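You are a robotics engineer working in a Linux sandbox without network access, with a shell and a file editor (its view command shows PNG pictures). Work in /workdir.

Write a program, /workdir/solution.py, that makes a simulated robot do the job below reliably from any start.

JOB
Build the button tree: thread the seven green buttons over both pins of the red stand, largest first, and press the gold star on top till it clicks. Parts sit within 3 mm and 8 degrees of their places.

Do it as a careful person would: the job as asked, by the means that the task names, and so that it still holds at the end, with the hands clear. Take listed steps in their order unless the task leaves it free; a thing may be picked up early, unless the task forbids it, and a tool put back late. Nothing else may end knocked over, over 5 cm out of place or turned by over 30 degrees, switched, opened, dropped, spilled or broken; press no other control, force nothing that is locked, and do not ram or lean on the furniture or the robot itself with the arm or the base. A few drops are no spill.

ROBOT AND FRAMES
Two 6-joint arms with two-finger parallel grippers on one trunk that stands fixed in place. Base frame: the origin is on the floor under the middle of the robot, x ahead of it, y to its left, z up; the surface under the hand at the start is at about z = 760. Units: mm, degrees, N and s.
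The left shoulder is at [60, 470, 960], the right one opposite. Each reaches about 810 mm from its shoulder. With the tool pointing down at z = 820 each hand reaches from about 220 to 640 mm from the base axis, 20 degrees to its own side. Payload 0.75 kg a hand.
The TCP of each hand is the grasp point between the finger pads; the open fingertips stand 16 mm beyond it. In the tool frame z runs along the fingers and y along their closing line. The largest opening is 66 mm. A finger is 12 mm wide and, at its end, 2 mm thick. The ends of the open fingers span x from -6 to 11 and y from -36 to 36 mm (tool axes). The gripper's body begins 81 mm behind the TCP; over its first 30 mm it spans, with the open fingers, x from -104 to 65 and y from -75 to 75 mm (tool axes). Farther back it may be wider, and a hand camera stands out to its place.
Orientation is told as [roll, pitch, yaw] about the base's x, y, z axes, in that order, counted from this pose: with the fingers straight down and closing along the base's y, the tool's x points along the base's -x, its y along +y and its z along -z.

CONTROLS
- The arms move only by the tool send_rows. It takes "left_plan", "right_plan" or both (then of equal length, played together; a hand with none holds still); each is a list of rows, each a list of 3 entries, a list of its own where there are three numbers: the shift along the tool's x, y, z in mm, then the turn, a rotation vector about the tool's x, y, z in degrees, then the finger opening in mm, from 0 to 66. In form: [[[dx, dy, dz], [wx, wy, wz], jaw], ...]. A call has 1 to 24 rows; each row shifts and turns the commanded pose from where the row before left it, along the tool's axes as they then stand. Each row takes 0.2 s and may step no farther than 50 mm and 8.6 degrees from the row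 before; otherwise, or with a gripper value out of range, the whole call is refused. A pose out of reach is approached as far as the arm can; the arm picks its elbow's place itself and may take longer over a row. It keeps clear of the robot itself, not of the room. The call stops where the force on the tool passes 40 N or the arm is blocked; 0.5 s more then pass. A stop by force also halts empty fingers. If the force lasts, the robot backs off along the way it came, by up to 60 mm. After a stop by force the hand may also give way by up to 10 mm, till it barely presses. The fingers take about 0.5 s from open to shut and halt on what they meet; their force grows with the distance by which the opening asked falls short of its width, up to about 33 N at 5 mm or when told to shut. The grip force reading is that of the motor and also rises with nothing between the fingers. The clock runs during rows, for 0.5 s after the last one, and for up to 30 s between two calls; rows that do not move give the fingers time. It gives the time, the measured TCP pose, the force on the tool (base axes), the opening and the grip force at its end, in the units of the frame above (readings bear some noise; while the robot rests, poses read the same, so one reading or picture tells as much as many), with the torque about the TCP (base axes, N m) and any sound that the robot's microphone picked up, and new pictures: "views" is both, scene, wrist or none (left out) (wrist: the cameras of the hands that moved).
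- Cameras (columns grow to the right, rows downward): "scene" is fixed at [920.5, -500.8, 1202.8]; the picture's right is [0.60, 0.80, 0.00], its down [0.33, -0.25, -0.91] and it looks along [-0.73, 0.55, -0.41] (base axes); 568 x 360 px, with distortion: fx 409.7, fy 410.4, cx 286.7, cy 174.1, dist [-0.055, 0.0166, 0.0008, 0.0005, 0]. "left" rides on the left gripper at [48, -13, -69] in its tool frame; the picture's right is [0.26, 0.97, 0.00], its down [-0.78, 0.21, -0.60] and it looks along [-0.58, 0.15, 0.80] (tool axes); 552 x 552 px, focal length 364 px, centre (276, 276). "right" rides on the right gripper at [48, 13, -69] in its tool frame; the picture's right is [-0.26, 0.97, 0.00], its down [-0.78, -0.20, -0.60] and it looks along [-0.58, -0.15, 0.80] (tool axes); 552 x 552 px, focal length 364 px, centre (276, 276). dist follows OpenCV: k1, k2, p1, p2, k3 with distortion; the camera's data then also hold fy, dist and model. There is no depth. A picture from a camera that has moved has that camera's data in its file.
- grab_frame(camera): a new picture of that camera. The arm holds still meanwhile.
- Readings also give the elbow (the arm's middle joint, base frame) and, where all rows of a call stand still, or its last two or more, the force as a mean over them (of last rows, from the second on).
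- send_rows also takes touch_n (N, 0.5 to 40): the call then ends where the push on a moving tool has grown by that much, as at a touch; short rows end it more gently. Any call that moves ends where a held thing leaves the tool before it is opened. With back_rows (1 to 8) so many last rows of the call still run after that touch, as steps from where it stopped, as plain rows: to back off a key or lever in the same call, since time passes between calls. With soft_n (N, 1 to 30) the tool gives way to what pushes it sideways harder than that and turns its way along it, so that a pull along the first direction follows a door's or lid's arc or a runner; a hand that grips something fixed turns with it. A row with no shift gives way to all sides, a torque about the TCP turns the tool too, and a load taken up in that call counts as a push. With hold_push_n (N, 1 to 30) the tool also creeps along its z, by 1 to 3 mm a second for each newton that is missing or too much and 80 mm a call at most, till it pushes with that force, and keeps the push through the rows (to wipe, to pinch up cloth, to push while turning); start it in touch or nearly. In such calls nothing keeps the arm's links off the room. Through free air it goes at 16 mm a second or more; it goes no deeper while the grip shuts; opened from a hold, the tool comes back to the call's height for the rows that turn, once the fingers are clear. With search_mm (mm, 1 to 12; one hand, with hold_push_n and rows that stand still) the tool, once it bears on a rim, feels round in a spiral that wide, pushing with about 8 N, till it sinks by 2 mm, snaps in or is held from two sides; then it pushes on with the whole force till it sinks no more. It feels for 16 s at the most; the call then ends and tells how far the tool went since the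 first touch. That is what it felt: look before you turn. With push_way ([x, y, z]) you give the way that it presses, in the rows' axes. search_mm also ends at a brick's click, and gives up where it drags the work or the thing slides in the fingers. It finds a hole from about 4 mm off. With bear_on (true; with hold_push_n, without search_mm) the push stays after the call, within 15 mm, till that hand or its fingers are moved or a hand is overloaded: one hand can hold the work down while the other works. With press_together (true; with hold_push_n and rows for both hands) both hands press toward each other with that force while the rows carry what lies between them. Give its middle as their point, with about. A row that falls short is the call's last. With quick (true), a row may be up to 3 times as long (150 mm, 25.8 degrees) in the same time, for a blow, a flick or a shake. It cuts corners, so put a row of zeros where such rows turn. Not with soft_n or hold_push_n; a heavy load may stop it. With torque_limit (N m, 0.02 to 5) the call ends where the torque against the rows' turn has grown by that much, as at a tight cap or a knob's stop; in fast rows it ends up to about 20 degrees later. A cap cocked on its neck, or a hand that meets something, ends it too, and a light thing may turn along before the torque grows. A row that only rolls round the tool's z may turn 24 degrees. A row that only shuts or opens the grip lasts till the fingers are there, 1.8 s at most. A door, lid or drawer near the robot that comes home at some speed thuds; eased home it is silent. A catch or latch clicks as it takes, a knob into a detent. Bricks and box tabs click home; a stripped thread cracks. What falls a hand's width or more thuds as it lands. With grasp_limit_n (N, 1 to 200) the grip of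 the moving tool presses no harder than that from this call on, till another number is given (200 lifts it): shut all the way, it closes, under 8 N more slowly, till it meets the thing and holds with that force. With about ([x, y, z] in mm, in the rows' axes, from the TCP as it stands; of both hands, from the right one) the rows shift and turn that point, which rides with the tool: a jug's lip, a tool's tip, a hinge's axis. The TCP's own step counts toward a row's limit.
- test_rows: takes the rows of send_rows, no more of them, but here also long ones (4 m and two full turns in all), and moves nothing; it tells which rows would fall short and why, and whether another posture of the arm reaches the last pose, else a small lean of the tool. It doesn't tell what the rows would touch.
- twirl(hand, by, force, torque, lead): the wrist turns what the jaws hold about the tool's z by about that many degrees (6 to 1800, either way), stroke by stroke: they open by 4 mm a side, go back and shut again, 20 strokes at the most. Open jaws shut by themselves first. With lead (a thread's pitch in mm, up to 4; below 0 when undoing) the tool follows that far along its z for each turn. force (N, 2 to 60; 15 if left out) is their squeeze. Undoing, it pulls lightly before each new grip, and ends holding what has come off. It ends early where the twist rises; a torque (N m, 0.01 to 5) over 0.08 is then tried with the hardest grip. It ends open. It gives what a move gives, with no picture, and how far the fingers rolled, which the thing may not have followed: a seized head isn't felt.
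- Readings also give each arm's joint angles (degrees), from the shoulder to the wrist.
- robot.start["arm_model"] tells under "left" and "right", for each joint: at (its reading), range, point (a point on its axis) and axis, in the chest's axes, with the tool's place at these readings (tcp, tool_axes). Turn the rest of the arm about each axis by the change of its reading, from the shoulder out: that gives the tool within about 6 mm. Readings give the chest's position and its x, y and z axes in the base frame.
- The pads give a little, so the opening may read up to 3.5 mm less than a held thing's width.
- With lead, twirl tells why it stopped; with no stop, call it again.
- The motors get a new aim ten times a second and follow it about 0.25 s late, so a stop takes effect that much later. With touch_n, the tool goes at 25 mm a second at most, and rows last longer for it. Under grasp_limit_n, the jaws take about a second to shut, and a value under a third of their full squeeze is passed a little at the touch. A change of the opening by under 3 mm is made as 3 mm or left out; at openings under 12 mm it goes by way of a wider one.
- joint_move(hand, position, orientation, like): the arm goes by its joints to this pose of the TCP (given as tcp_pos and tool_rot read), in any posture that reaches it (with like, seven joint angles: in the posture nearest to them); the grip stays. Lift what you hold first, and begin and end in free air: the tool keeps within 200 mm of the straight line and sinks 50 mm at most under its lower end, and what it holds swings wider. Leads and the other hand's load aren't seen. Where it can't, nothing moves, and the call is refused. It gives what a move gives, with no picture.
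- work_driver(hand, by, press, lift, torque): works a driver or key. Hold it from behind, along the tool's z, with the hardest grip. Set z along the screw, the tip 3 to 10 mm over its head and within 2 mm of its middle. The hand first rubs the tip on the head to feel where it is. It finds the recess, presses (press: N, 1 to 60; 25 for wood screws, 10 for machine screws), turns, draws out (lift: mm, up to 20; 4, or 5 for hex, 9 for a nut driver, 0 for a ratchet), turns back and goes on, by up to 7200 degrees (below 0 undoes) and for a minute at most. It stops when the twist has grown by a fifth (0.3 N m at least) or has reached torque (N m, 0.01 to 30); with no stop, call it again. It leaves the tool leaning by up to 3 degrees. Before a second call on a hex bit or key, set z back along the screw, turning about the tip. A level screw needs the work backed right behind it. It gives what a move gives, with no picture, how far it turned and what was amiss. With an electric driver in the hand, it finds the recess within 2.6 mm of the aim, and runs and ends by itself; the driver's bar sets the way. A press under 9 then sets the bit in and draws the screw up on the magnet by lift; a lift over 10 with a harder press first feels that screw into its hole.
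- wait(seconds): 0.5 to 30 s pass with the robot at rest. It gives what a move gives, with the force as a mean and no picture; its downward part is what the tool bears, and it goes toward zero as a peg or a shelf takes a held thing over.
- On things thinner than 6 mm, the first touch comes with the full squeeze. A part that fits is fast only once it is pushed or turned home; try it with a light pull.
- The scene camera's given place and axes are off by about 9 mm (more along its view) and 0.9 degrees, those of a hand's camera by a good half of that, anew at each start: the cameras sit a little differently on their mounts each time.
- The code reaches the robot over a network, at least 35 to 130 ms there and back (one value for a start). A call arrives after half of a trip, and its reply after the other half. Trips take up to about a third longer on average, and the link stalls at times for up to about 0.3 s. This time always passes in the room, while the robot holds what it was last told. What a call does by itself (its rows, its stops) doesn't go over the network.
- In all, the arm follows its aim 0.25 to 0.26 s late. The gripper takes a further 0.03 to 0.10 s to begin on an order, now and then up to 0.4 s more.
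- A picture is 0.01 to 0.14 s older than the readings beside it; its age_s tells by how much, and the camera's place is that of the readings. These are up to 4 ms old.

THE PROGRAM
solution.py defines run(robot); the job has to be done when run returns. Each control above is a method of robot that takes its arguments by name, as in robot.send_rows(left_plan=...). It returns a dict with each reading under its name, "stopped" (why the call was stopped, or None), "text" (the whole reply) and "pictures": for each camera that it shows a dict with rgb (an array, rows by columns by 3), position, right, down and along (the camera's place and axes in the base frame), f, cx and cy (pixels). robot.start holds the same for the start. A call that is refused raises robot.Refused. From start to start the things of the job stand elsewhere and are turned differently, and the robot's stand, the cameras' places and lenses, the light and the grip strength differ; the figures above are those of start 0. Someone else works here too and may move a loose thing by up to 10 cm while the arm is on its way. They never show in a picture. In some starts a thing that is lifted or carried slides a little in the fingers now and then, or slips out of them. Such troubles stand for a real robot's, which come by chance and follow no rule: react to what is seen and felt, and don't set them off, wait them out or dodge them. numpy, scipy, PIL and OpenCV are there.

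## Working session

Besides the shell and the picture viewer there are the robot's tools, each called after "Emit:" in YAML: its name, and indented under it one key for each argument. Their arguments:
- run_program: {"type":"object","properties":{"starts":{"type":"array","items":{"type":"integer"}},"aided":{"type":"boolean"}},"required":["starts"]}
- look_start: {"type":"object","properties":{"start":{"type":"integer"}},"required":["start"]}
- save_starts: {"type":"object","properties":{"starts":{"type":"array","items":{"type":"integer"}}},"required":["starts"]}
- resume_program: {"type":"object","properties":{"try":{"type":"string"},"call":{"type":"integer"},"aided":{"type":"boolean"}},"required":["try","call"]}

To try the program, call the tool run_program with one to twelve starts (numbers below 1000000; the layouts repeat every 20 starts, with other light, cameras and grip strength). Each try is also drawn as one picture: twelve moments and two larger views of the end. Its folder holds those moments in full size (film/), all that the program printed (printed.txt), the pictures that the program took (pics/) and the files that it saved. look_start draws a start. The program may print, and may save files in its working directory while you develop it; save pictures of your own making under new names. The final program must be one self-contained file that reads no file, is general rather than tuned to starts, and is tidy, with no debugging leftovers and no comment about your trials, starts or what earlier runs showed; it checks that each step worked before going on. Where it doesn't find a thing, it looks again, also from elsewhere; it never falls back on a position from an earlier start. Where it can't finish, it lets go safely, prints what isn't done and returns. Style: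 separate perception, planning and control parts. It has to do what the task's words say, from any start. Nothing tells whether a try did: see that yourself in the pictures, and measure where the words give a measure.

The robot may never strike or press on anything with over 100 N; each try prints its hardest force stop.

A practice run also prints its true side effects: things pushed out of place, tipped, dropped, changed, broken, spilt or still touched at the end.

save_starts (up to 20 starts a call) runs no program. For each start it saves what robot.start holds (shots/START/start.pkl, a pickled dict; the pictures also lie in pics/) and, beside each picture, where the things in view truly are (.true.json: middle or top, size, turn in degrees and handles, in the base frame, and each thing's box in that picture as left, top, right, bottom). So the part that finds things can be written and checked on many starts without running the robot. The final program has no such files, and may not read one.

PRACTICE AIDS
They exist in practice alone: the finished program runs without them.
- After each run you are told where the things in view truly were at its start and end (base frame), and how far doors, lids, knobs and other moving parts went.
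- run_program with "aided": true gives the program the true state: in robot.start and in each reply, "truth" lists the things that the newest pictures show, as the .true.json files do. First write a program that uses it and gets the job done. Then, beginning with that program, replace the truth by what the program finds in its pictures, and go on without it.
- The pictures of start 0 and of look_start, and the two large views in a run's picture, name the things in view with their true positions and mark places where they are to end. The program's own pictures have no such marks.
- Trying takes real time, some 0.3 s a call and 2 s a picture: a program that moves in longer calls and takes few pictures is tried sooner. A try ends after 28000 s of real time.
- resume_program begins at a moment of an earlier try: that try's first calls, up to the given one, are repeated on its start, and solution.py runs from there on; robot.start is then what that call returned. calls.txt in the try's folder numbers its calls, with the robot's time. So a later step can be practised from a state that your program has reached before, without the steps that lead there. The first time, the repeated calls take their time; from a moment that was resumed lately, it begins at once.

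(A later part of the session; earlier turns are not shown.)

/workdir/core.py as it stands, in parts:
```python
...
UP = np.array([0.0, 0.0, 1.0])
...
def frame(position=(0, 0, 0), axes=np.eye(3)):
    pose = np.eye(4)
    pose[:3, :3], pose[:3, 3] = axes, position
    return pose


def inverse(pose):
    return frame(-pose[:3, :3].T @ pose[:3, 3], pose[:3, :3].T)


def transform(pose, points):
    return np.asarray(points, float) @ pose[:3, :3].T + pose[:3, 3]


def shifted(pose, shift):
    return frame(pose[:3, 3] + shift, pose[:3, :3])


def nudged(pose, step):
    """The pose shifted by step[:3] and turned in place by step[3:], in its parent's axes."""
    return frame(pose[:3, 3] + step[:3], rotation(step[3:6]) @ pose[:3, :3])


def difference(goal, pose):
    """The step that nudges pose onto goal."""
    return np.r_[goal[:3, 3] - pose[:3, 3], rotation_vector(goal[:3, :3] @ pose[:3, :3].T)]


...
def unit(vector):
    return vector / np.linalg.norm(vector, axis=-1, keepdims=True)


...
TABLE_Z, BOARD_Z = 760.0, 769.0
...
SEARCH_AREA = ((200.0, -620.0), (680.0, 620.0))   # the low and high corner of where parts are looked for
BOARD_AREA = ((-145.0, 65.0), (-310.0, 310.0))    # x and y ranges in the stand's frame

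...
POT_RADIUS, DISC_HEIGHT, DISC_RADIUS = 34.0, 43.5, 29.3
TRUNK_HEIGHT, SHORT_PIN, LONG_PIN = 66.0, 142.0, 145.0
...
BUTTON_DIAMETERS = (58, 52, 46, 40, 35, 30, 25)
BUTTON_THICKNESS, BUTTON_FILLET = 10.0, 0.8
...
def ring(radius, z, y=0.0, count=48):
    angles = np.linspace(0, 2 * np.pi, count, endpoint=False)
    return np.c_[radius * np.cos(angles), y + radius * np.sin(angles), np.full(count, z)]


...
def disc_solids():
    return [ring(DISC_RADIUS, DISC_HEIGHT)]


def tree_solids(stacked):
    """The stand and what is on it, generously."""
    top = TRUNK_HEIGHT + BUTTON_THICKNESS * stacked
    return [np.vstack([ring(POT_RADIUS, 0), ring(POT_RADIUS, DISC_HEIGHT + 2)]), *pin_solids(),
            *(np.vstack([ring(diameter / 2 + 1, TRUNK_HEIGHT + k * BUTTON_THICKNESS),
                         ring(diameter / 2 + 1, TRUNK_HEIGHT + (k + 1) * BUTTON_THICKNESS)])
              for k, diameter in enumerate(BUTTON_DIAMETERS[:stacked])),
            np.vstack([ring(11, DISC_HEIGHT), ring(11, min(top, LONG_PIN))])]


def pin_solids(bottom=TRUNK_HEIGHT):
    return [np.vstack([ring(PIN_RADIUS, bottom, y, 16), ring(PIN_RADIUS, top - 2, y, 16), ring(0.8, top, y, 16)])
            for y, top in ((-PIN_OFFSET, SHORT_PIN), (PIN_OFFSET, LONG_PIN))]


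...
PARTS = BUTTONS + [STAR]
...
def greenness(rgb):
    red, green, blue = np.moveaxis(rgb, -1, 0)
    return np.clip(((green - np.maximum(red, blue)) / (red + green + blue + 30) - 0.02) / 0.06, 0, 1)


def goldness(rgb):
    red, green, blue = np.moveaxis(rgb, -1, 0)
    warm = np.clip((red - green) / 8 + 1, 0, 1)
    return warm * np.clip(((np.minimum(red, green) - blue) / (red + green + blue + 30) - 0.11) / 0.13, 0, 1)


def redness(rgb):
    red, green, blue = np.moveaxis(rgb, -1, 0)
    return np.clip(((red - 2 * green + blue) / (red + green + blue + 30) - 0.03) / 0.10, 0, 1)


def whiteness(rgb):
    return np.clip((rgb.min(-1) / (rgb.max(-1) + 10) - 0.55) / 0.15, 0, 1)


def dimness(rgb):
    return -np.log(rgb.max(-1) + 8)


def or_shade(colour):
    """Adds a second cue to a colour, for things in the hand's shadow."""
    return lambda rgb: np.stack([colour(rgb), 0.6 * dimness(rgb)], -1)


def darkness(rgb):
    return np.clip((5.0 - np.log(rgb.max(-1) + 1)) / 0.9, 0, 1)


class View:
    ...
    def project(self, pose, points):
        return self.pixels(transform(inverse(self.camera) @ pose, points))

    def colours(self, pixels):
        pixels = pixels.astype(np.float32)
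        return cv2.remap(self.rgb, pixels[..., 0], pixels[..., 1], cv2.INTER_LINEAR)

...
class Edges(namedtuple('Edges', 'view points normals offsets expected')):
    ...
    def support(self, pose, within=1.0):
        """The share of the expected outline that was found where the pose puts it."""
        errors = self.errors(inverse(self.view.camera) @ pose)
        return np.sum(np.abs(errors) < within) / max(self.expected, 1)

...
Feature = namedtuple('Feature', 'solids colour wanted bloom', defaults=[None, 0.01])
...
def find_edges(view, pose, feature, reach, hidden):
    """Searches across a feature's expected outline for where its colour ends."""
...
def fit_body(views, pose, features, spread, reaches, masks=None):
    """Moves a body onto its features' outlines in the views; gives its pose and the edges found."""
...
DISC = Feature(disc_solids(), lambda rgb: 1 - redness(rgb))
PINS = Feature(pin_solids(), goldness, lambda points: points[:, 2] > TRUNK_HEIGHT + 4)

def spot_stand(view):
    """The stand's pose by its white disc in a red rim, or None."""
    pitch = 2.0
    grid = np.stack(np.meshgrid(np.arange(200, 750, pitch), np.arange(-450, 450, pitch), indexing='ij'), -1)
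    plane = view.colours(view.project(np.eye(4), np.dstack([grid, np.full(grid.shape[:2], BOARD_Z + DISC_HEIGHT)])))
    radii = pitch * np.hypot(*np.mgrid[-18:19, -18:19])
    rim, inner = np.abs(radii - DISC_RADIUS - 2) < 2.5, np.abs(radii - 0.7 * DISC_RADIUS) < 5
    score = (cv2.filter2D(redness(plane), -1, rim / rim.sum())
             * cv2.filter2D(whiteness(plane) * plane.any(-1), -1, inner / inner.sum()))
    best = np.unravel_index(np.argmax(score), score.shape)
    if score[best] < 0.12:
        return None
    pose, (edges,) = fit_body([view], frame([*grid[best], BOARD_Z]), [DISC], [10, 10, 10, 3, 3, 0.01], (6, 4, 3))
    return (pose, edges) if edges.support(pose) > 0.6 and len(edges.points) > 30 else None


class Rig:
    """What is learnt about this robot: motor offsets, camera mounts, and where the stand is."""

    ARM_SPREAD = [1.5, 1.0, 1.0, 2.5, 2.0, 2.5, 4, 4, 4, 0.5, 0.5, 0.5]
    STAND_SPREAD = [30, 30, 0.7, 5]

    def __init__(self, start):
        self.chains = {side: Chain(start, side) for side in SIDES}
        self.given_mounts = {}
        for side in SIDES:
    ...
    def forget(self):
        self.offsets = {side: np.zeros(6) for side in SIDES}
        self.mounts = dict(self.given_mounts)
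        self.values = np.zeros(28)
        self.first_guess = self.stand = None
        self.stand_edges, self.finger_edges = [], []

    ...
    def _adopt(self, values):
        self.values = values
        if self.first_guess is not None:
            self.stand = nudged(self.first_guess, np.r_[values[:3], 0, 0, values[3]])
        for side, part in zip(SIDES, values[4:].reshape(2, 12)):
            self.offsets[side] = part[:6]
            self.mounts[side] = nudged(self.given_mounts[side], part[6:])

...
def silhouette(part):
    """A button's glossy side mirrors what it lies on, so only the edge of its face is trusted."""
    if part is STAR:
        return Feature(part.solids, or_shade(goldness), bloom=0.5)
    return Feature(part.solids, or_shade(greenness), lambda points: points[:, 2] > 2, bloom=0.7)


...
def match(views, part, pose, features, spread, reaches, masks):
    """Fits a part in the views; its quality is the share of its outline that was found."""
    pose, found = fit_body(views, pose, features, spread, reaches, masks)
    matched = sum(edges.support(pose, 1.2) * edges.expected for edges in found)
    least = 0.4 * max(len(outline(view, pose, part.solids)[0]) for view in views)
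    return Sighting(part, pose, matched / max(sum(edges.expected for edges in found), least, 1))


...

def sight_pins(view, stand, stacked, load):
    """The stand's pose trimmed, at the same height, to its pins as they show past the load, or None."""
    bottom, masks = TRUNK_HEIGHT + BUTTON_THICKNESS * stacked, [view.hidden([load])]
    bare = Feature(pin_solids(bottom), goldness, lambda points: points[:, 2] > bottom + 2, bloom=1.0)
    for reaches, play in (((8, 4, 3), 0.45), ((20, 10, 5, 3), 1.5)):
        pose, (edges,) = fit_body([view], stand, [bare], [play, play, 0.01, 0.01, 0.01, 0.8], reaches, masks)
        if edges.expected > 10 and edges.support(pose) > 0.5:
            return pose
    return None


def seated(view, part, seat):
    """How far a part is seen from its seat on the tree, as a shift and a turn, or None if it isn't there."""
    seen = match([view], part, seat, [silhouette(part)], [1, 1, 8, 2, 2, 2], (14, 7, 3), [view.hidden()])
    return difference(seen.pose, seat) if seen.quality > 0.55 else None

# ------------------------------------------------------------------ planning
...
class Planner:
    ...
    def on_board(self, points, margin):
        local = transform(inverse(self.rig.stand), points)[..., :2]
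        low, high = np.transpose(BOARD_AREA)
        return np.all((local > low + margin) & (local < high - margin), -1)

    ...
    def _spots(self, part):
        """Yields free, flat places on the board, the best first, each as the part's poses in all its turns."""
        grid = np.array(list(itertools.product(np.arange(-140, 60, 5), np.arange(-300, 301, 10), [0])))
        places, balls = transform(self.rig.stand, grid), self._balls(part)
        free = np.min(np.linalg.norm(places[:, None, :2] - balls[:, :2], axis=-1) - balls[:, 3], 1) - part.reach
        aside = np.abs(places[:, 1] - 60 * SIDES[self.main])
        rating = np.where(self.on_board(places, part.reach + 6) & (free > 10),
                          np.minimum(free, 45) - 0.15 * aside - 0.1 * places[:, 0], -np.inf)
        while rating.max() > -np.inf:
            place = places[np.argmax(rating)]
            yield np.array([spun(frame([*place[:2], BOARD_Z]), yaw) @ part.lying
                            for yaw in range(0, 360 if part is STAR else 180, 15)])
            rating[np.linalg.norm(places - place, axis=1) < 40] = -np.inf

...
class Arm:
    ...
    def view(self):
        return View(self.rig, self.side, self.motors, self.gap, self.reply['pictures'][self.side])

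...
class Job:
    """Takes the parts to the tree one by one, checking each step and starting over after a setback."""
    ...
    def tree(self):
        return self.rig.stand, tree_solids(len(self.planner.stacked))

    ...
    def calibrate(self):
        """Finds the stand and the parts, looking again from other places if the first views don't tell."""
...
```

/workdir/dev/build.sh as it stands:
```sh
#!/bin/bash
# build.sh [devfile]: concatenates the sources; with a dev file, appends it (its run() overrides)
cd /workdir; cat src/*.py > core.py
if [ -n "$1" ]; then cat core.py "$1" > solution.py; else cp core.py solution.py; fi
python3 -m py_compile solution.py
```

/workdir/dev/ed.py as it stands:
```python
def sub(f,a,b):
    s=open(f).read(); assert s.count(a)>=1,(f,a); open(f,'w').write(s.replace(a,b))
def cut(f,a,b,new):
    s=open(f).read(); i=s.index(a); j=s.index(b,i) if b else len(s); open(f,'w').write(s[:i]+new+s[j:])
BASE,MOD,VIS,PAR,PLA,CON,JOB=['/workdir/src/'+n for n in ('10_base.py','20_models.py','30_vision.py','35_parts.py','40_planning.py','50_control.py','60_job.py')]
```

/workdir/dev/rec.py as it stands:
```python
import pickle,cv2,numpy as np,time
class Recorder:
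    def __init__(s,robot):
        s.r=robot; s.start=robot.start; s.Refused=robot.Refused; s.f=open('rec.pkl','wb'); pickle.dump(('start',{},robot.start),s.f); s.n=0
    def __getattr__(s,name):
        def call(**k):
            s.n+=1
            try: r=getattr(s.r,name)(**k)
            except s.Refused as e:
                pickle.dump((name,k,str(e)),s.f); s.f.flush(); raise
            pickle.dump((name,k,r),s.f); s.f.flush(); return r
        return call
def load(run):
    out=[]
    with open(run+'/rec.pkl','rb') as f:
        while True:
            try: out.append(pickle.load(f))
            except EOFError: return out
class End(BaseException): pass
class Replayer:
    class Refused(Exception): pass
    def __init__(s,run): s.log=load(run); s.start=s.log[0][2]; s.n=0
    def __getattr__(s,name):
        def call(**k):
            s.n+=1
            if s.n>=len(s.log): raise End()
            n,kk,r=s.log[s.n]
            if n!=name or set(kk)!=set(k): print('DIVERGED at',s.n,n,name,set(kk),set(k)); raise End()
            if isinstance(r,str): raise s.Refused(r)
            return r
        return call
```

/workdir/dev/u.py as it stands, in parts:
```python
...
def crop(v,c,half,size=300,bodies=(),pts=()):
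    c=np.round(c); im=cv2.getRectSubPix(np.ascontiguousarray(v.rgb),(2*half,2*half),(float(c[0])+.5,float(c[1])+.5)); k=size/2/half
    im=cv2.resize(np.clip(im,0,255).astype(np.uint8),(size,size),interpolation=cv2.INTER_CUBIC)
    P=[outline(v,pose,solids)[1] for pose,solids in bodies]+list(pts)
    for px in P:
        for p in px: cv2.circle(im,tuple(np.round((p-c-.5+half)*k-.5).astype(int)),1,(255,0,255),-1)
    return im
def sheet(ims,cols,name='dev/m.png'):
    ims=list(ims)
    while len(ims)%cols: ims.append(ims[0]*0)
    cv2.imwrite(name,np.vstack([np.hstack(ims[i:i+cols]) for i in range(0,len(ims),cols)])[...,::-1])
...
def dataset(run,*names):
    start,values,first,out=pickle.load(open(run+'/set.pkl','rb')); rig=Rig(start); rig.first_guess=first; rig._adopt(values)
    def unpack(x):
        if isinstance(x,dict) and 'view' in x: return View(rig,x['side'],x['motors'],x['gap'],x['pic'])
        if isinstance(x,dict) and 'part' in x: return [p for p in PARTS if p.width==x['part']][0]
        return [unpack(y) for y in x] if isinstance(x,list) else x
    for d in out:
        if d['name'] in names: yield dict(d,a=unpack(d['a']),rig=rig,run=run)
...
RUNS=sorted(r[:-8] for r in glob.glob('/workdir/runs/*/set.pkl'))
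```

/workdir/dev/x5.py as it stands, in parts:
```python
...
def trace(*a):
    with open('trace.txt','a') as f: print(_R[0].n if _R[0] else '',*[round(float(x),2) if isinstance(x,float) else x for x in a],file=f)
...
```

```bash
cd /workdir; cp -r src dev/src_016; cd dev; python3 - <<'E'
from ed import *
cut(MOD,'def tree_solids(stacked):','def pin_solids(','''def stack_solids(stacked):
    """The lowest so many buttons on the stand, generously."""
    return [np.vstack([ring(diameter / 2 + 1, TRUNK_HEIGHT + level * BUTTON_THICKNESS) for level in (k, k + 1)])
            for k, diameter in enumerate(BUTTON_DIAMETERS[:stacked])]


def tree_solids(stacked):
    """The stand and what is on it, generously."""
    trunk = np.vstack([ring(11, DISC_HEIGHT), ring(11, TRUNK_HEIGHT)])
    return [np.vstack([ring(POT_RADIUS, 0), ring(POT_RADIUS, DISC_HEIGHT + 2)]), trunk, *pin_solids(),
            *stack_solids(stacked)]


''')
cut(VIS,'def spot_stand(view):','class Rig:','''def spot_stand(view, stacked=0):
    """The stand's pose by the white disc in its red rim, and the edges that show it; or None."""
    pitch = 2.0
    grid = np.stack(np.meshgrid(np.arange(200, 750, pitch), np.arange(-450, 450, pitch), indexing='ij'), -1)
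    plane = view.colours(view.project(np.eye(4), np.dstack([grid, np.full(grid.shape[:2], BOARD_Z + DISC_HEIGHT)])))
    radii = pitch * np.hypot(*np.mgrid[-18:19, -18:19])
    rim, inner = np.abs(radii - DISC_RADIUS - 2) < 2.5, np.abs(radii - 0.7 * DISC_RADIUS) < 5
    inside = np.maximum(whiteness(plane), greenness(plane)) if stacked else whiteness(plane)
    score = cv2.filter2D(redness(plane), -1, rim / rim.sum()) * cv2.filter2D(inside, -1, inner / inner.sum())
    best = np.unravel_index(np.argmax(score), score.shape)
    if score[best] < 0.12:
        return None
    pose = frame([*grid[best], BOARD_Z])
    hidden = view.hidden([(pose, stack_solids(stacked))])
    pose, (edges,) = fit_body([view], pose, [DISC], [10, 10, 10, 3, 3, 0.01], (6, 4, 3), [hidden])
    return (pose, edges) if edges.support(pose) > 0.6 and len(edges.points) > 30 else None


''')
sub(VIS,"self.first_guess = self.stand = None","self.first_guess = self.stand = self.board = None")
sub(VIS,"            self.stand = nudged(self.first_guess,","            self.stand = self.board = nudged(self.first_guess,")
sub(VIS,"motor offsets, camera mounts, and where the stand is.","motor offsets, camera mounts, and where the stand and its board are.")
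sub(MOD,"# x and y ranges in the stand's frame","# x and y ranges about the stand's place on the board")
sub(PLA,"local = transform(inverse(self.rig.stand), points)[..., :2]","local = transform(inverse(self.rig.board), points)[..., :2]")
sub(PLA,"places, balls = transform(self.rig.stand, grid)","places, balls = transform(self.rig.board, grid)")
cut(PAR,'def seated(view, part, seat):',None,'''def sight_stand(views, stand, stacked):
    """The stand's pose wherever it has been slid to, or None."""
    spotted = [found for found in (spot_stand(view, stacked) for view in views) if found]
    if not spotted:
        return None
    views = [edges.view for _, edges in spotted]
    pose = frame([*np.median([pose[:2, 3] for pose, _ in spotted], axis=0), stand[2, 3]], stand[:3, :3])
    masks = [view.hidden([(pose, stack_solids(stacked))]) for view in views]
    pose, found = fit_body(views, pose, [DISC], [8, 8, 0.01, 0.01, 0.01, 0.01], (10, 6, 4, 3), masks)
    return pose if np.median([edges.support(pose, 1.5) for edges in found]) > 0.5 else None


def seated(view, part, seat, bodies=()):
    """Whether a part is seen on its seat on the tree, past the given bodies."""
    seen = match([view], part, seat, [silhouette(part)], [1, 1, 8, 2, 2, 2], (14, 7, 3), [view.hidden(bodies)])
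    off = difference(seen.pose, seat)
    trace('  seated', seen.quality, off)
    return seen.quality > 0.55 and np.linalg.norm(off[:2]) < 4 and abs(off[2] - 1) < 5
''')
E
cd ..; cat dev/mk.py; dev/build.sh; echo "def trace(*a): pass" >> core.py
```

```text
# mk.py run... : replays each run with its own solution.py and stores the perception calls in run/set.pkl
import sys,os,pickle,types,copy; sys.path[:0]=['/workdir/dev']
os.environ['OMP_NUM_THREADS']=os.environ['OPENBLAS_NUM_THREADS']='1'
import rec,numpy as np,cv2; cv2.setNumThreads(1)
for run in sys.argv[1:]:
    src=open(run+'/solution.py').read(); src=src[:src.index("import sys; sys.path.insert(0,'/workdir/dev')")]
    m=types.ModuleType('m'); exec(src,m.__dict__); m.trace=lambda *a:None; m.print=lambda *a:None
    R=rec.Replayer(run); out=[]; depth=[0]; J=[]
    vinit=m.View.__init__
    def vi(s,rig,side,motors,gap,picture): vinit(s,rig,side,motors,gap,picture); s.pic=picture; s.n=R.n
    m.View.__init__=vi
    init=m.Job.__init__
    def i2(s,robot): init(s,robot); J.append(s)
    m.Job.__init__=i2
    def pack(x):
        if isinstance(x,m.View): return dict(view=x.n,side=x.side,motors=x.motors,gap=x.gap,pic=x.pic)
        if isinstance(x,m.Part): return dict(part=x.width)
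        if isinstance(x,m.Sighting): return dict(pose=x.pose,quality=x.quality)
        if isinstance(x,(list,tuple)): return [pack(y) for y in x]
        if isinstance(x,np.ndarray) and x.dtype==np.uint8: return None
        return copy.deepcopy(x)
    for name in ('locate','refine','in_hand','unmoved','sight_pins','seated'):
        def wrap(f,name=name):
            def g(*a,**k):
                depth[0]+=1
                try: r=f(*a,**k)
                finally: depth[0]-=1
                if not depth[0]: out.append(dict(n=R.n,name=name,a=pack(a),r=pack(r),truth=R.log[R.n][2].get('truth'),stand=J[0].rig.stand.copy(),stacked=len(J[0].planner.stacked),held=J[0].held and (J[0].held.part.width,J[0].held.hold)))
                return r
            return g
        if hasattr(m,name): setattr(m,name,wrap(getattr(m,name)))
    try: m.run(R)
    except (rec.End,TypeError): pass
    pickle.dump((R.start,J[0].rig.values,J[0].rig.first_guess,out),open(run+'/set.pkl','wb')); print(run,len(out),R.n,len(R.log),flush=True)
```

```bash
cd /workdir; sed -i "s/'sight_pins','seated')/'sight_pins','seated','survey_parts')/" dev/mk.py; (python3 dev/mk.py runs/017_start9 runs/016_start56609 runs/016_start1021 runs/016_start30407 & python3 dev/mk.py runs/016_start4513 runs/016_start712345 runs/016_start2302 runs/016_start16 runs/016_start18; wait) 2>&1 | tail -12
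cat > dev/t40.py <<'E'
from u import *
for run in ('runs/017_start9','runs/016_start56609'):
    for d in dataset(run,'survey_parts'):
        views=d['a'][0]; t=time.time(); p=sight_stand(views,shifted(d['stand'],[60,-40,0]),d['stacked'])
        print(run[5:],d['n'],'k',d['stacked'],sum(spot_stand(v,d['stacked']) is not None for v in views),'of',len(views),None if p is None else difference(p,d['stand'])[:3])
E
python3 dev/t40.py
```

```text
Traceback (most recent call last):
  File "/workdir/dev/mk.py", line 34, in <module>
    pickle.dump((R.start,J[0].rig.values,J[0].rig.first_guess,out),open(run+'/set.pkl','wb')); print(run,len(out),R.n,len(R.log),flush=True)
    ~~~~~~~~~~~^^^^^^^^^^^^^^^^^^^^^^^^^^^^^^^^^^^^^^^^^^^^^^^^^^^^^^^^^^^^^^^^^^^^^^^^^^^^^^
_pickle.PicklingError: Can't pickle <class 'm.Part'>: import of module 'm' failed
Traceback (most recent call last):
  File "/workdir/dev/mk.py", line 34, in <module>
    pickle.dump((R.start,J[0].rig.values,J[0].rig.first_guess,out),open(run+'/set.pkl','wb')); print(run,len(out),R.n,len(R.log),flush=True)
    ~~~~~~~~~~~^^^^^^^^^^^^^^^^^^^^^^^^^^^^^^^^^^^^^^^^^^^^^^^^^^^^^^^^^^^^^^^^^^^^^^^^^^^^^^
_pickle.PicklingError: Can't pickle <class 'm.Part'>: import of module 'm' failedTraceback (most recent call last):
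  File "/workdir/dev/t40.py", line 3, in <module>
    for d in dataset(run,'survey_parts'):
             ~~~~~~~^^^^^^^^^^^^^^^^^^^^
  File "/workdir/dev/u.py", line 28, in dataset
    start,values,first,out=pickle.load(open(run+'/set.pkl','rb')); rig=Rig(start); rig.first_guess=first; rig._adopt(values)
                           ~~~~~~~~~~~^^^^^^^^^^^^^^^^^^^^^^^^^^^
EOFError: Ran out of input
```

```bash
cd /workdir; sed -i "s/        if isinstance(x,(list,tuple)): return/        if isinstance(x,dict): return None\n        if isinstance(x,(list,tuple)): return/" dev/mk.py; (python3 dev/mk.py runs/017_start9 runs/016_start56609 runs/016_start1021 runs/016_start30407 & python3 dev/mk.py runs/016_start4513 runs/016_start712345 runs/016_start2302 runs/016_start16 runs/016_start18; wait) 2>&1 | tail -12 | cut -c1-150; python3 dev/t40.py 2>&1 | tail -20
```

```text
runs/016_start4513 65 230 231
runs/017_start9 117 401 402
runs/016_start712345 61 210 211
runs/016_start56609 61 221 222
runs/016_start2302 65 218 219
runs/016_start1021 79 267 268
runs/016_start16 61 231 232
runs/016_start30407 70 224 225
runs/016_start18 63 241 242
017_start9 10 k 0 2 of 8 [-11.32   6.79  -0.  ]
017_start9 24 k 0 2 of 8 [ 0.31 -0.19 -0.  ]
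017_start9 51 k 0 2 of 8 [ 0.04  0.05 -0.  ]
017_start9 93 k 1 0 of 8 None
017_start9 138 k 2 0 of 8 None
017_start9 184 k 3 0 of 8 None
017_start9 228 k 4 0 of 8 None
017_start9 274 k 5 0 of 8 None
017_start9 321 k 6 0 of 8 None
016_start56609 10 k 0 2 of 8 [-10.49   4.64  -0.  ]
016_start56609 23 k 0 2 of 8 [ 0.15 -0.07 -0.  ]
016_start56609 167 k 7 0 of 8 None
016_start56609 175 k 7 1 of 6 [ 1.14 -0.43  0.  ]
```

```bash
cd /workdir; cat > dev/t41.py <<'E'
from u import *
ims=[]
for run,n in (('runs/017_start9',184),('runs/016_start56609',175)):
    for d in dataset(run,'survey_parts'):
        if d['n']==n:
            for v in d['a'][0]:
                c=v.project(d['stand'],[0,0,60.])
                if np.all((c>10)&(c<540)): ims.append(crop(v,c,70,256,[(d['stand'],disc_solids())]))
sheet(ims[:10],5)
E
python3 dev/t41.py
```

```text
(no output)
```

View /workdir/dev/m.png

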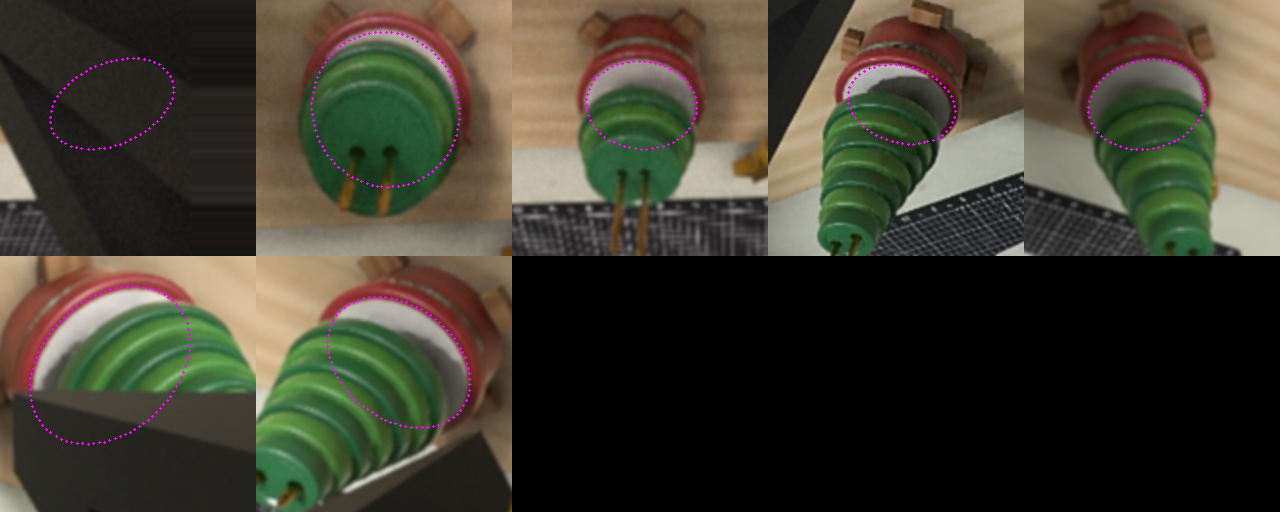

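```bash
cd /workdir/dev; python3 - <<'E'
from ed import *
old=open('src_016/30_vision.py').read()
cut(VIS,'def spot_stand(view, stacked=0):','class Rig:',old[old.index('def spot_stand(view):'):old.index('class Rig:')])
cut(PAR,'def sight_stand(views, stand, stacked):','def seated(','''def sight_stand(views, stand, stacked):
    """The stand's pose where it has been slid to, by the near edge of its white disc, or None."""
    shifts = np.array(list(itertools.product(np.arange(-130, 131, 2), np.arange(-130, 131, 2), [0])))
    middles, spokes = transform(stand, DISC_HEIGHT * UP) + shifts[:, None], ring(1, 0, count=36)
    score = np.zeros(len(shifts))
    for view in views:
        near = spokes[np.argsort(spokes @ (stand - view.camera)[:3, 3])[:15]]
        inside, outside = (view.colours(view.project(np.eye(4), middles + (DISC_RADIUS + step) * near))
                           for step in (-2.2, 2.2))
        score += np.mean(whiteness(inside) * redness(outside), axis=1)
    pose = shifted(stand, shifts[np.argmax(score)])
    masks = [view.hidden([(pose, stack_solids(stacked))]) for view in views]
    pose, found = fit_body(views, pose, [DISC], [3, 3, 0.01, 0.01, 0.01, 0.01], (6, 4, 3), masks)
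    return pose if score.max() > 0.5 and any(edges.expected > 15 and edges.support(pose) > 0.6 for edges in found) else None


''')
sub(PAR,"    return pose if score.max() > 0.5 and any(","    trace('stand', score.max(), [(e.expected, round(float(e.support(pose)), 2)) for e in found if e.expected])\n    return pose if score.max() > 0.5 and any(")
E
cd ..; dev/build.sh; echo "def trace(*a): pass" >> core.py
cat > dev/t40.py <<'E'
from u import *
core.trace=lambda *a: print('   ',round(a[1],2),a[2],end=' ')
for run in ('runs/017_start9','runs/016_start56609','runs/016_start18','runs/016_start712345'):
    for d in list(dataset(run,'survey_parts'))[1:]:
        views=d['a'][0]; t=time.time(); p=sight_stand(views,shifted(d['stand'],[61,-41,0]),d['stacked'])
        print(run[5:],d['n'],'k',d['stacked'],None if p is None else difference(p,d['stand'])[:2],end=' | away:')
        print(sight_stand(views,shifted(d['stand'],[0,230,0]),d['stacked']) is None)
E
python3 dev/t40.py 2>&1 | cut -c1-200 | tail -20
cat > dev/t42.py <<'E'
from u import *
Q=[];B=[]
for run in [r for r in RUNS if '/016' in r or '/013' in r]:
    for d in dataset(run,'sight_pins'):
        view,stand,k,load=d['a']
        if not k: 
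            if d['r'] is None: print('k0 none',run)
            continue
        part=PARTS[k-1]; seat=shifted(stand,(TRUNK_HEIGHT+10*(k-1)+5)*UP)
        log=[]; core.trace=lambda *a: log.append(a)
        ok=seated(view,part,seat,[load]); Q.append((k,ok,log[0][1],d['r'] is None))
        B.append(seated(view,part,shifted(seat,[25,20,0]),[load]))
Q=np.array(Q)
for k in range(1,8): q=Q[Q[:,0]==k]; print(k,len(q),'ok',q[:,1].mean().round(2),'quality',np.percentile(q[:,2],[0,10,50]),'when pins none',q[q[:,3]>0,1])
print('false',np.mean(B))
E
python3 dev/t42.py 2>&1 | tail
```

```text
    2.47 [(28, 0.5), (89, 0.98), (57, 0.84)] 017_start9 24 k 0 [ 0.28 -0.09] | away:    0.14 [(46, 0.0), (14, 0.0), (59, 0.0), (44, 0.0)] True
    2.32 [(13, 0.92), (86, 0.98), (57, 0.93)] 017_start9 51 k 0 [0.02 0.1 ] | away:    0.07 [(44, 0.0), (23, 0.0), (32, 0.0), (44, 0.0)] True
    2.25 [(15, 1.0), (14, 0.79), (27, 0.67)] 017_start9 93 k 1 [0.8  0.84] | away:    0.08 [(25, 0.0), (12, 0.0), (19, 0.0), (23, 0.0)] True
    2.29 [(20, 1.0), (18, 1.0), (27, 1.0)] 017_start9 138 k 2 [ 0.26 -0.07] | away:    0.06 [(25, 0.0), (12, 0.0), (18, 0.0), (23, 0.0)] True
    2.14 [(12, 0.92), (10, 1.0), (27, 0.96)] 017_start9 184 k 3 [-0.99  0.3 ] | away:    0.08 [(25, 0.0), (10, 0.0), (21, 0.0), (23, 0.0)] True
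    2.22 [(19, 1.0), (9, 0.67), (26, 1.0)] 017_start9 228 k 4 [-0.56 -0.33] | away:    0.07 [(24, 0.0), (12, 0.0), (20, 0.0), (23, 0.0)] True
    2.22 [(21, 1.0), (4, 0.5), (26, 1.0)] 017_start9 274 k 5 [-0.53 -0.87] | away:    0.07 [(25, 0.0), (11, 0.0), (20, 0.0), (24, 0.0)] True
    2.13 [(14, 1.0), (17, 1.0), (28, 1.0)] 017_start9 321 k 6 [0.23 0.57] | away:    0.09 [(25, 0.0), (12, 0.0), (19, 0.0), (23, 0.0)] True
    2.57 [(35, 0.0), (95, 0.96), (60, 0.85)] 016_start56609 23 k 0 [ 0.13 -0.01] | away:    0.17 [(46, 0.0), (18, 0.0), (58, 0.0), (44, 0.0)] True
    2.18 [(9, 0.0), (27, 0.81)] 016_start56609 167 k 7 [-0.32  0.54] | away:    0.1 [(25, 0.0), (10, 0.0), (22, 0.0), (23, 0.0)] True
    3.57 [(27, 0.3), (27, 0.78), (28, 0.21), (35, 1.0)] 016_start56609 175 k 7 [0.78 0.06] | away:    0.07 [(26, 0.0), (28, 0.0), (29, 0.0), (14, 0.0), (25, 0.0)] True
    3.01 [(32, 0.78), (62, 0.98), (61, 0.93)] 016_start18 31 k 0 [ 0.05 -0.08] | away:    0.06 [(82, 0.0), (8, 0.0)] True
    3.03 [(88, 0.98), (58, 0.91), (66, 1.0)] 016_start712345 23 k 0 [-0.06  0.06] | away:    0.09 [(44, 0.02), (63, 0.02), (9, 0.0)] True
1 14 ok 0.93 quality [0.43 0.67 0.92] when pins none [1.]
2 17 ok 0.88 quality [0.51 0.68 0.74] when pins none [0.]
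3 14 ok 0.86 quality [0.34 0.54 0.64] when pins none []
4 19 ok 0.89 quality [0.41 0.57 0.66] when pins none [0. 0.]
5 14 ok 0.93 quality [0.53 0.67 0.7 ] when pins none [0.]
6 15 ok 1.0 quality [0.7  0.74 0.81] when pins none []
7 16 ok 0.62 quality [0.   0.18 0.61] when pins none [0.]
false 0.01834862385321101
```

```bash
cd /workdir; cat > dev/t43.py <<'E'
from u import *
ims=[]
for run in [r for r in RUNS if '/016' in r or '/013' in r or '/017' in r or '/014' in r]:
    for d in dataset(run,'sight_pins'):
        view,stand,k,load=d['a']
        if sight_pins(view,stand,k,load) is None and 'start18' not in run:
            bottom=TRUNK_HEIGHT+10*k; c=view.project(stand,[0,0,(bottom+145)/2])
            im=crop(view,c,70,256,[(stand,pin_solids(bottom))]); im=np.uint8(255*(im/255)**.7)
            cv2.putText(im,'%s %d k%d'%(run[-14:],d['n'],k),(2,14),0,.45,(255,255,0),1); ims.append(im)
print(len(ims)); sheet(ims[:10],5)
E
python3 dev/t43.py
```

```text
7
```

View /workdir/dev/m.png

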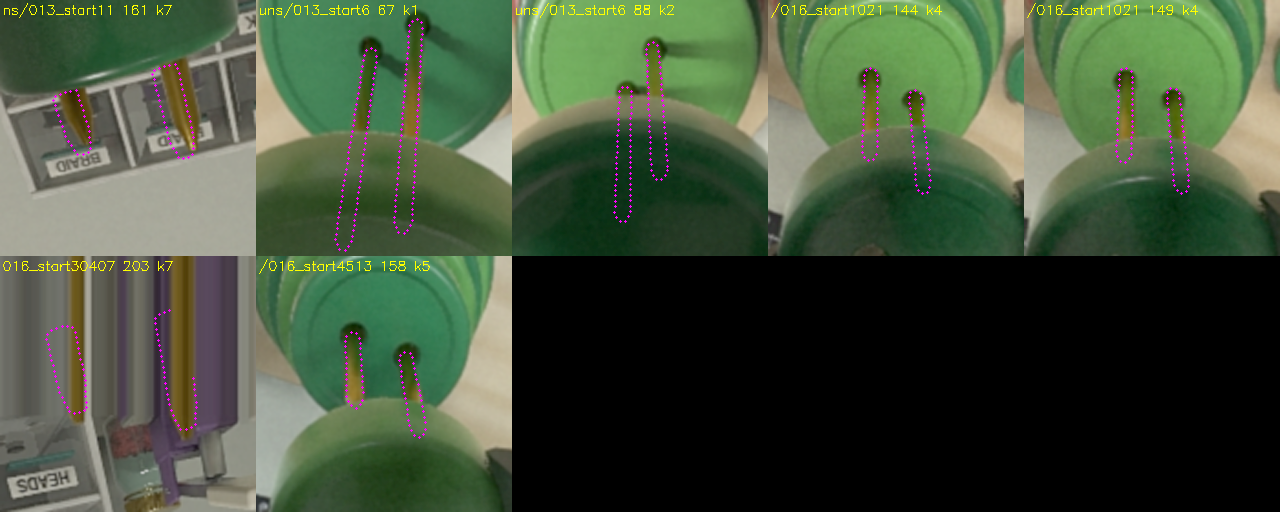

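```bash
cd /workdir/dev; python3 - <<'E'
from ed import *
cut(PAR,'def sight_pins(','def sight_stand(','''def sight_pins(view, stand, stacked, load):
    """The stand's pose trimmed, at the same height, to its pins as they show past the load, or None.

    Where the pins mirror the green of the buttons, they are told by being darker.
    """
    bottom, masks = TRUNK_HEIGHT + BUTTON_THICKNESS * stacked, [view.hidden([load])]
    for colour, (reaches, play) in itertools.product((goldness, or_shade(goldness)),
                                                     (((8, 4, 3), 0.45), ((20, 10, 5, 3), 1.5))):
        bare = Feature(pin_solids(bottom), colour, lambda points: points[:, 2] > bottom + 2, bloom=1.0)
        pose, (edges,) = fit_body([view], stand, [bare], [play, play, 0.01, 0.01, 0.01, 0.8], reaches, masks)
        if edges.expected > 10 and edges.support(pose) > 0.5:
            return pose
    return None


''')
cut(PAR,'def seated(view, part, seat, bodies=()):',None,'''def seated(view, part, seat):
    """Whether a part is seen on its seat on the tree."""
    seen = match([view], part, seat, [silhouette(part)], [1, 1, 8, 2, 2, 2], (14, 7, 3), [view.hidden()])
    off = difference(seen.pose, seat)
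    trace('  seated', seen.quality, off)
    return seen.quality > 0.55 and np.linalg.norm(off[:2]) < 4 and abs(off[2] - 1) < 5
''')
E
cd ..; dev/build.sh; echo "def trace(*a): pass" >> core.py
cat > dev/t44.py <<'E'
from u import *
rng=np.random.default_rng(0); N=F=0; last=[]
for run in [r for r in RUNS if '/016' in r or '/013' in r or '/017' in r]:
    for d in dataset(run,'sight_pins'):
        view,stand,k,load=d['a']; p=sight_pins(view,stand,k,load)
        if d['r'] is None: print(run[-14:],d['n'],k,None if p is None else difference(p,stand))
        a=rng.uniform(0,6.28); r=rng.uniform(20,100); s=shifted(stand,[r*np.cos(a),r*np.sin(a),0])
        # the same picture with the stand believed elsewhere
        q=sight_pins(view,s,k,load); N+=1; F+=q is not None
print('false sightings',F,'of',N)
E
python3 dev/t44.py 2>&1 | tail -12
```

```text
uns/013_start6 67 1 None
uns/013_start6 88 2 None
/016_start1021 144 4 None
/016_start1021 149 4 None
016_start30407 203 7 None
/016_start4513 158 5 None
false sightings 1 of 134
```

```bash
cd /workdir; cat > dev/t45.py <<'E'
from u import *
for run in ('runs/013_start6','runs/016_start1021','runs/016_start4513'):
    for d in dataset(run,'sight_pins'):
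        view,stand,k,load=d['a']
        if d['r'] is not None: continue
        bottom=TRUNK_HEIGHT+10*k; line=''
        for colour in (goldness,or_shade(goldness),lambda rgb:np.stack([goldness(rgb),1.5*dimness(rgb),-greenness(rgb)],-1)):
            bare=Feature(pin_solids(bottom),colour,lambda p:p[:,2]>bottom+2,bloom=1.0)
            pose,(e,)=fit_body([view],stand,[bare],[.45,.45,.01,.01,.01,.8],(8,4,3),[view.hidden([load])])
            line+=' | %d %d %.2f %s'%(e.expected,len(e.points),e.support(pose),difference(pose,stand)[[0,1,5]])
        print(run[-9:],d['n'],line)
E
python3 dev/t45.py 2>&1 | tail -12
```

```text
13_start6 67  | 58 24 0.41 [ 0.04  0.22 -0.24] | 58 28 0.48 [-0.06  0.26 -0.5 ] | 58 54 0.93 [-0.1   0.29 -0.61]
13_start6 88  | 14 2 0.14 [ 0.04  0.03 -0.01] | 14 2 0.14 [ 0.06  0.05 -0.02] | 14 14 0.86 [ 0.07  0.06 -0.02]
start1021 144  | 26 7 0.27 [ 0.04 -0.08  0.01] | 26 12 0.19 [-0.02  0.    0.03] | 26 26 0.69 [ 0.1   0.02 -0.15]
start1021 149  | 31 10 0.26 [-0.06  0.03  0.09] | 31 16 0.23 [-0.05  0.07  0.03] | 30 30 0.63 [ 0.03  0.3  -0.2 ]
start4513 158  | 32 18 0.44 [-0.2  -0.12  0.35] | 32 18 0.44 [-0.2  -0.12  0.35] | 30 30 0.90 [ 0.04 -0.08  0.08]
```

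```bash
cd /workdir/dev; python3 - <<'E'
from ed import *
sub(PAR,'''    """The stand's pose trimmed, at the same height, to its pins as they show past the load, or None.

    Where the pins mirror the green of the buttons, they are told by being darker.
    """
    bottom, masks = TRUNK_HEIGHT + BUTTON_THICKNESS * stacked, [view.hidden([load])]
    for colour, (reaches, play) in itertools.product((goldness, or_shade(goldness)),
                                                     (((8, 4, 3), 0.45), ((20, 10, 5, 3), 1.5))):
''','''    """The stand's pose trimmed, at the same height, to its pins as they show past the load, or None."""
    bottom, masks = TRUNK_HEIGHT + BUTTON_THICKNESS * stacked, [view.hidden([load])]
    for colour, reaches, play in ((goldness, (8, 4, 3), 0.45), (mirroring, (8, 4, 3), 0.45),
                                  (goldness, (20, 10, 5, 3), 1.5)):
''')
sub(VIS,'''def darkness(rgb):''','''def mirroring(rgb):
    """Cues to brass that mirrors a button: it is darker and less green than the button itself."""
    return np.stack([goldness(rgb), 1.5 * dimness(rgb), -greenness(rgb)], -1)


def darkness(rgb):''')
E
cd ..; dev/build.sh; echo "def trace(*a): pass" >> core.py; cat >> dev/t44.py <<'E'
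import types
old=types.ModuleType('o'); s=open('runs/016_start18/solution.py').read(); exec(s[:s.index("import sys; sys.path")],old.__dict__)
E=[]
for run in [r for r in RUNS if '/016' in r]:
    for d in dataset(run,'sight_pins'):
        view,stand,k,load=d['a']
        if d['r'] is None: continue
        a=rng.uniform(0,6.28); r=rng.uniform(2,5); s=shifted(d['r'],[r*np.cos(a),r*np.sin(a),0]); row=[]
        for f in (old.sight_pins,sight_pins):
            q=f(view,s,k,load); across=np.cross(UP,unit((stand-view.camera)[:3,3]*[1,1,0]))
            row+=[np.nan if q is None else abs(difference(q,d['r'])[:3]@across)]
        E.append(row)
E=np.array(E); print('none',np.isnan(E).sum(0),'of',len(E),'across err>1',(E>1).sum(0),'median',np.nanmedian(E,0))
E
python3 dev/t44.py 2>&1 | tail -12
```

```text
uns/013_start6 67 1 [-0.1   0.29 -0.   -0.    0.   -0.61]
uns/013_start6 88 2 [ 0.07  0.06 -0.    0.   -0.   -0.02]
/016_start1021 144 4 [ 0.1   0.02 -0.    0.    0.   -0.15]
/016_start1021 149 4 [ 0.03  0.3   0.   -0.    0.   -0.2 ]
016_start30407 203 7 None
/016_start4513 158 5 [ 0.04 -0.08  0.   -0.   -0.    0.08]
false sightings 1 of 134
none [0 0] of 68 across err>1 [0 0] median [0.01 0.01]
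```

```bash
cd /workdir; cat > dev/t46.py <<'E'
from u import *
import os
class R(rec.Replayer):
    def __init__(s,run):
        f=open(run+'/rec.pkl','rb'); s.log=[pickle.load(f) for _ in range(36)]; s.start=s.log[0][2]; s.n=0
for run in sorted(glob.glob('runs/01[346]_*'))[int(sys.argv[1])::2]:
    f=Rig.fit_pins
    def g(rig,views,close):
        r=f(rig,views,close); E=[find_edges(v,rig.stand,PINS,2.5,v.hidden()) for v in close]
        print(run[5:],'%.2f'%r,[(e.expected,round(float(e.support(rig.stand)),2)) for e in E[-3:]],flush=True); raise rec.End
    Rig.fit_pins=g
    try: Job(R(run)).calibrate()
    except rec.End: pass
    Rig.fit_pins=f
E
(OMP_NUM_THREADS=1 python3 dev/t46.py 0 & OMP_NUM_THREADS=1 python3 dev/t46.py 1; wait) 2>&1 | cut -c1-110 | tail -24
```

```text
013_start11 0.96 [(204, 0.98), (292, 0.95), (313, 0.92)]
013_start10 0.97 [(202, 0.98), (264, 0.98), (281, 0.97)]
013_start6 0.97 [(206, 0.98), (269, 0.97), (266, 0.8)]
013_start7 0.96 [(203, 1.0), (293, 0.99), (313, 0.97)]
013_start9 0.82 [(202, 0.7), (290, 0.99), (306, 0.97)]
013_start8 0.97 [(205, 0.99), (274, 0.89), (283, 0.97)]
014_start13 0.96 [(203, 0.98), (280, 0.98), (301, 0.96)]
014_start12 0.97 [(205, 0.99), (270, 0.99), (292, 0.97)]
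014_start14 0.95 [(205, 0.98), (281, 0.95), (298, 0.98)]
014_start15 0.97 [(202, 0.98), (287, 0.97), (313, 0.93)]
014_start16 0.93 [(204, 0.98), (267, 0.93), (292, 0.98)]
014_start17 0.97 [(201, 1.0), (263, 0.98), (289, 0.98)]
014_start18 0.97 [(202, 0.98), (285, 0.99), (302, 0.97)]
014_start19 0.95 [(202, 0.88), (268, 0.97), (292, 0.91)]
016_start1021 0.95 [(201, 0.99), (276, 0.99), (286, 0.95)]
016_start16 0.96 [(206, 1.0), (262, 0.99), (291, 0.97)]
016_start2302 0.93 [(201, 0.98), (271, 0.99), (277, 0.97)]
016_start18 0.95 [(203, 0.98), (296, 0.97), (304, 0.94)]
016_start4513 0.96 [(202, 0.92), (252, 0.98), (272, 0.98)]
016_start30407 0.96 [(204, 0.98), (250, 0.85), (258, 0.62)]
016_start712345 0.97 [(202, 0.97), (277, 0.94), (294, 0.85)]
016_start56609 0.92 [(201, 0.83), (265, 0.95), (263, 0.98)]
```

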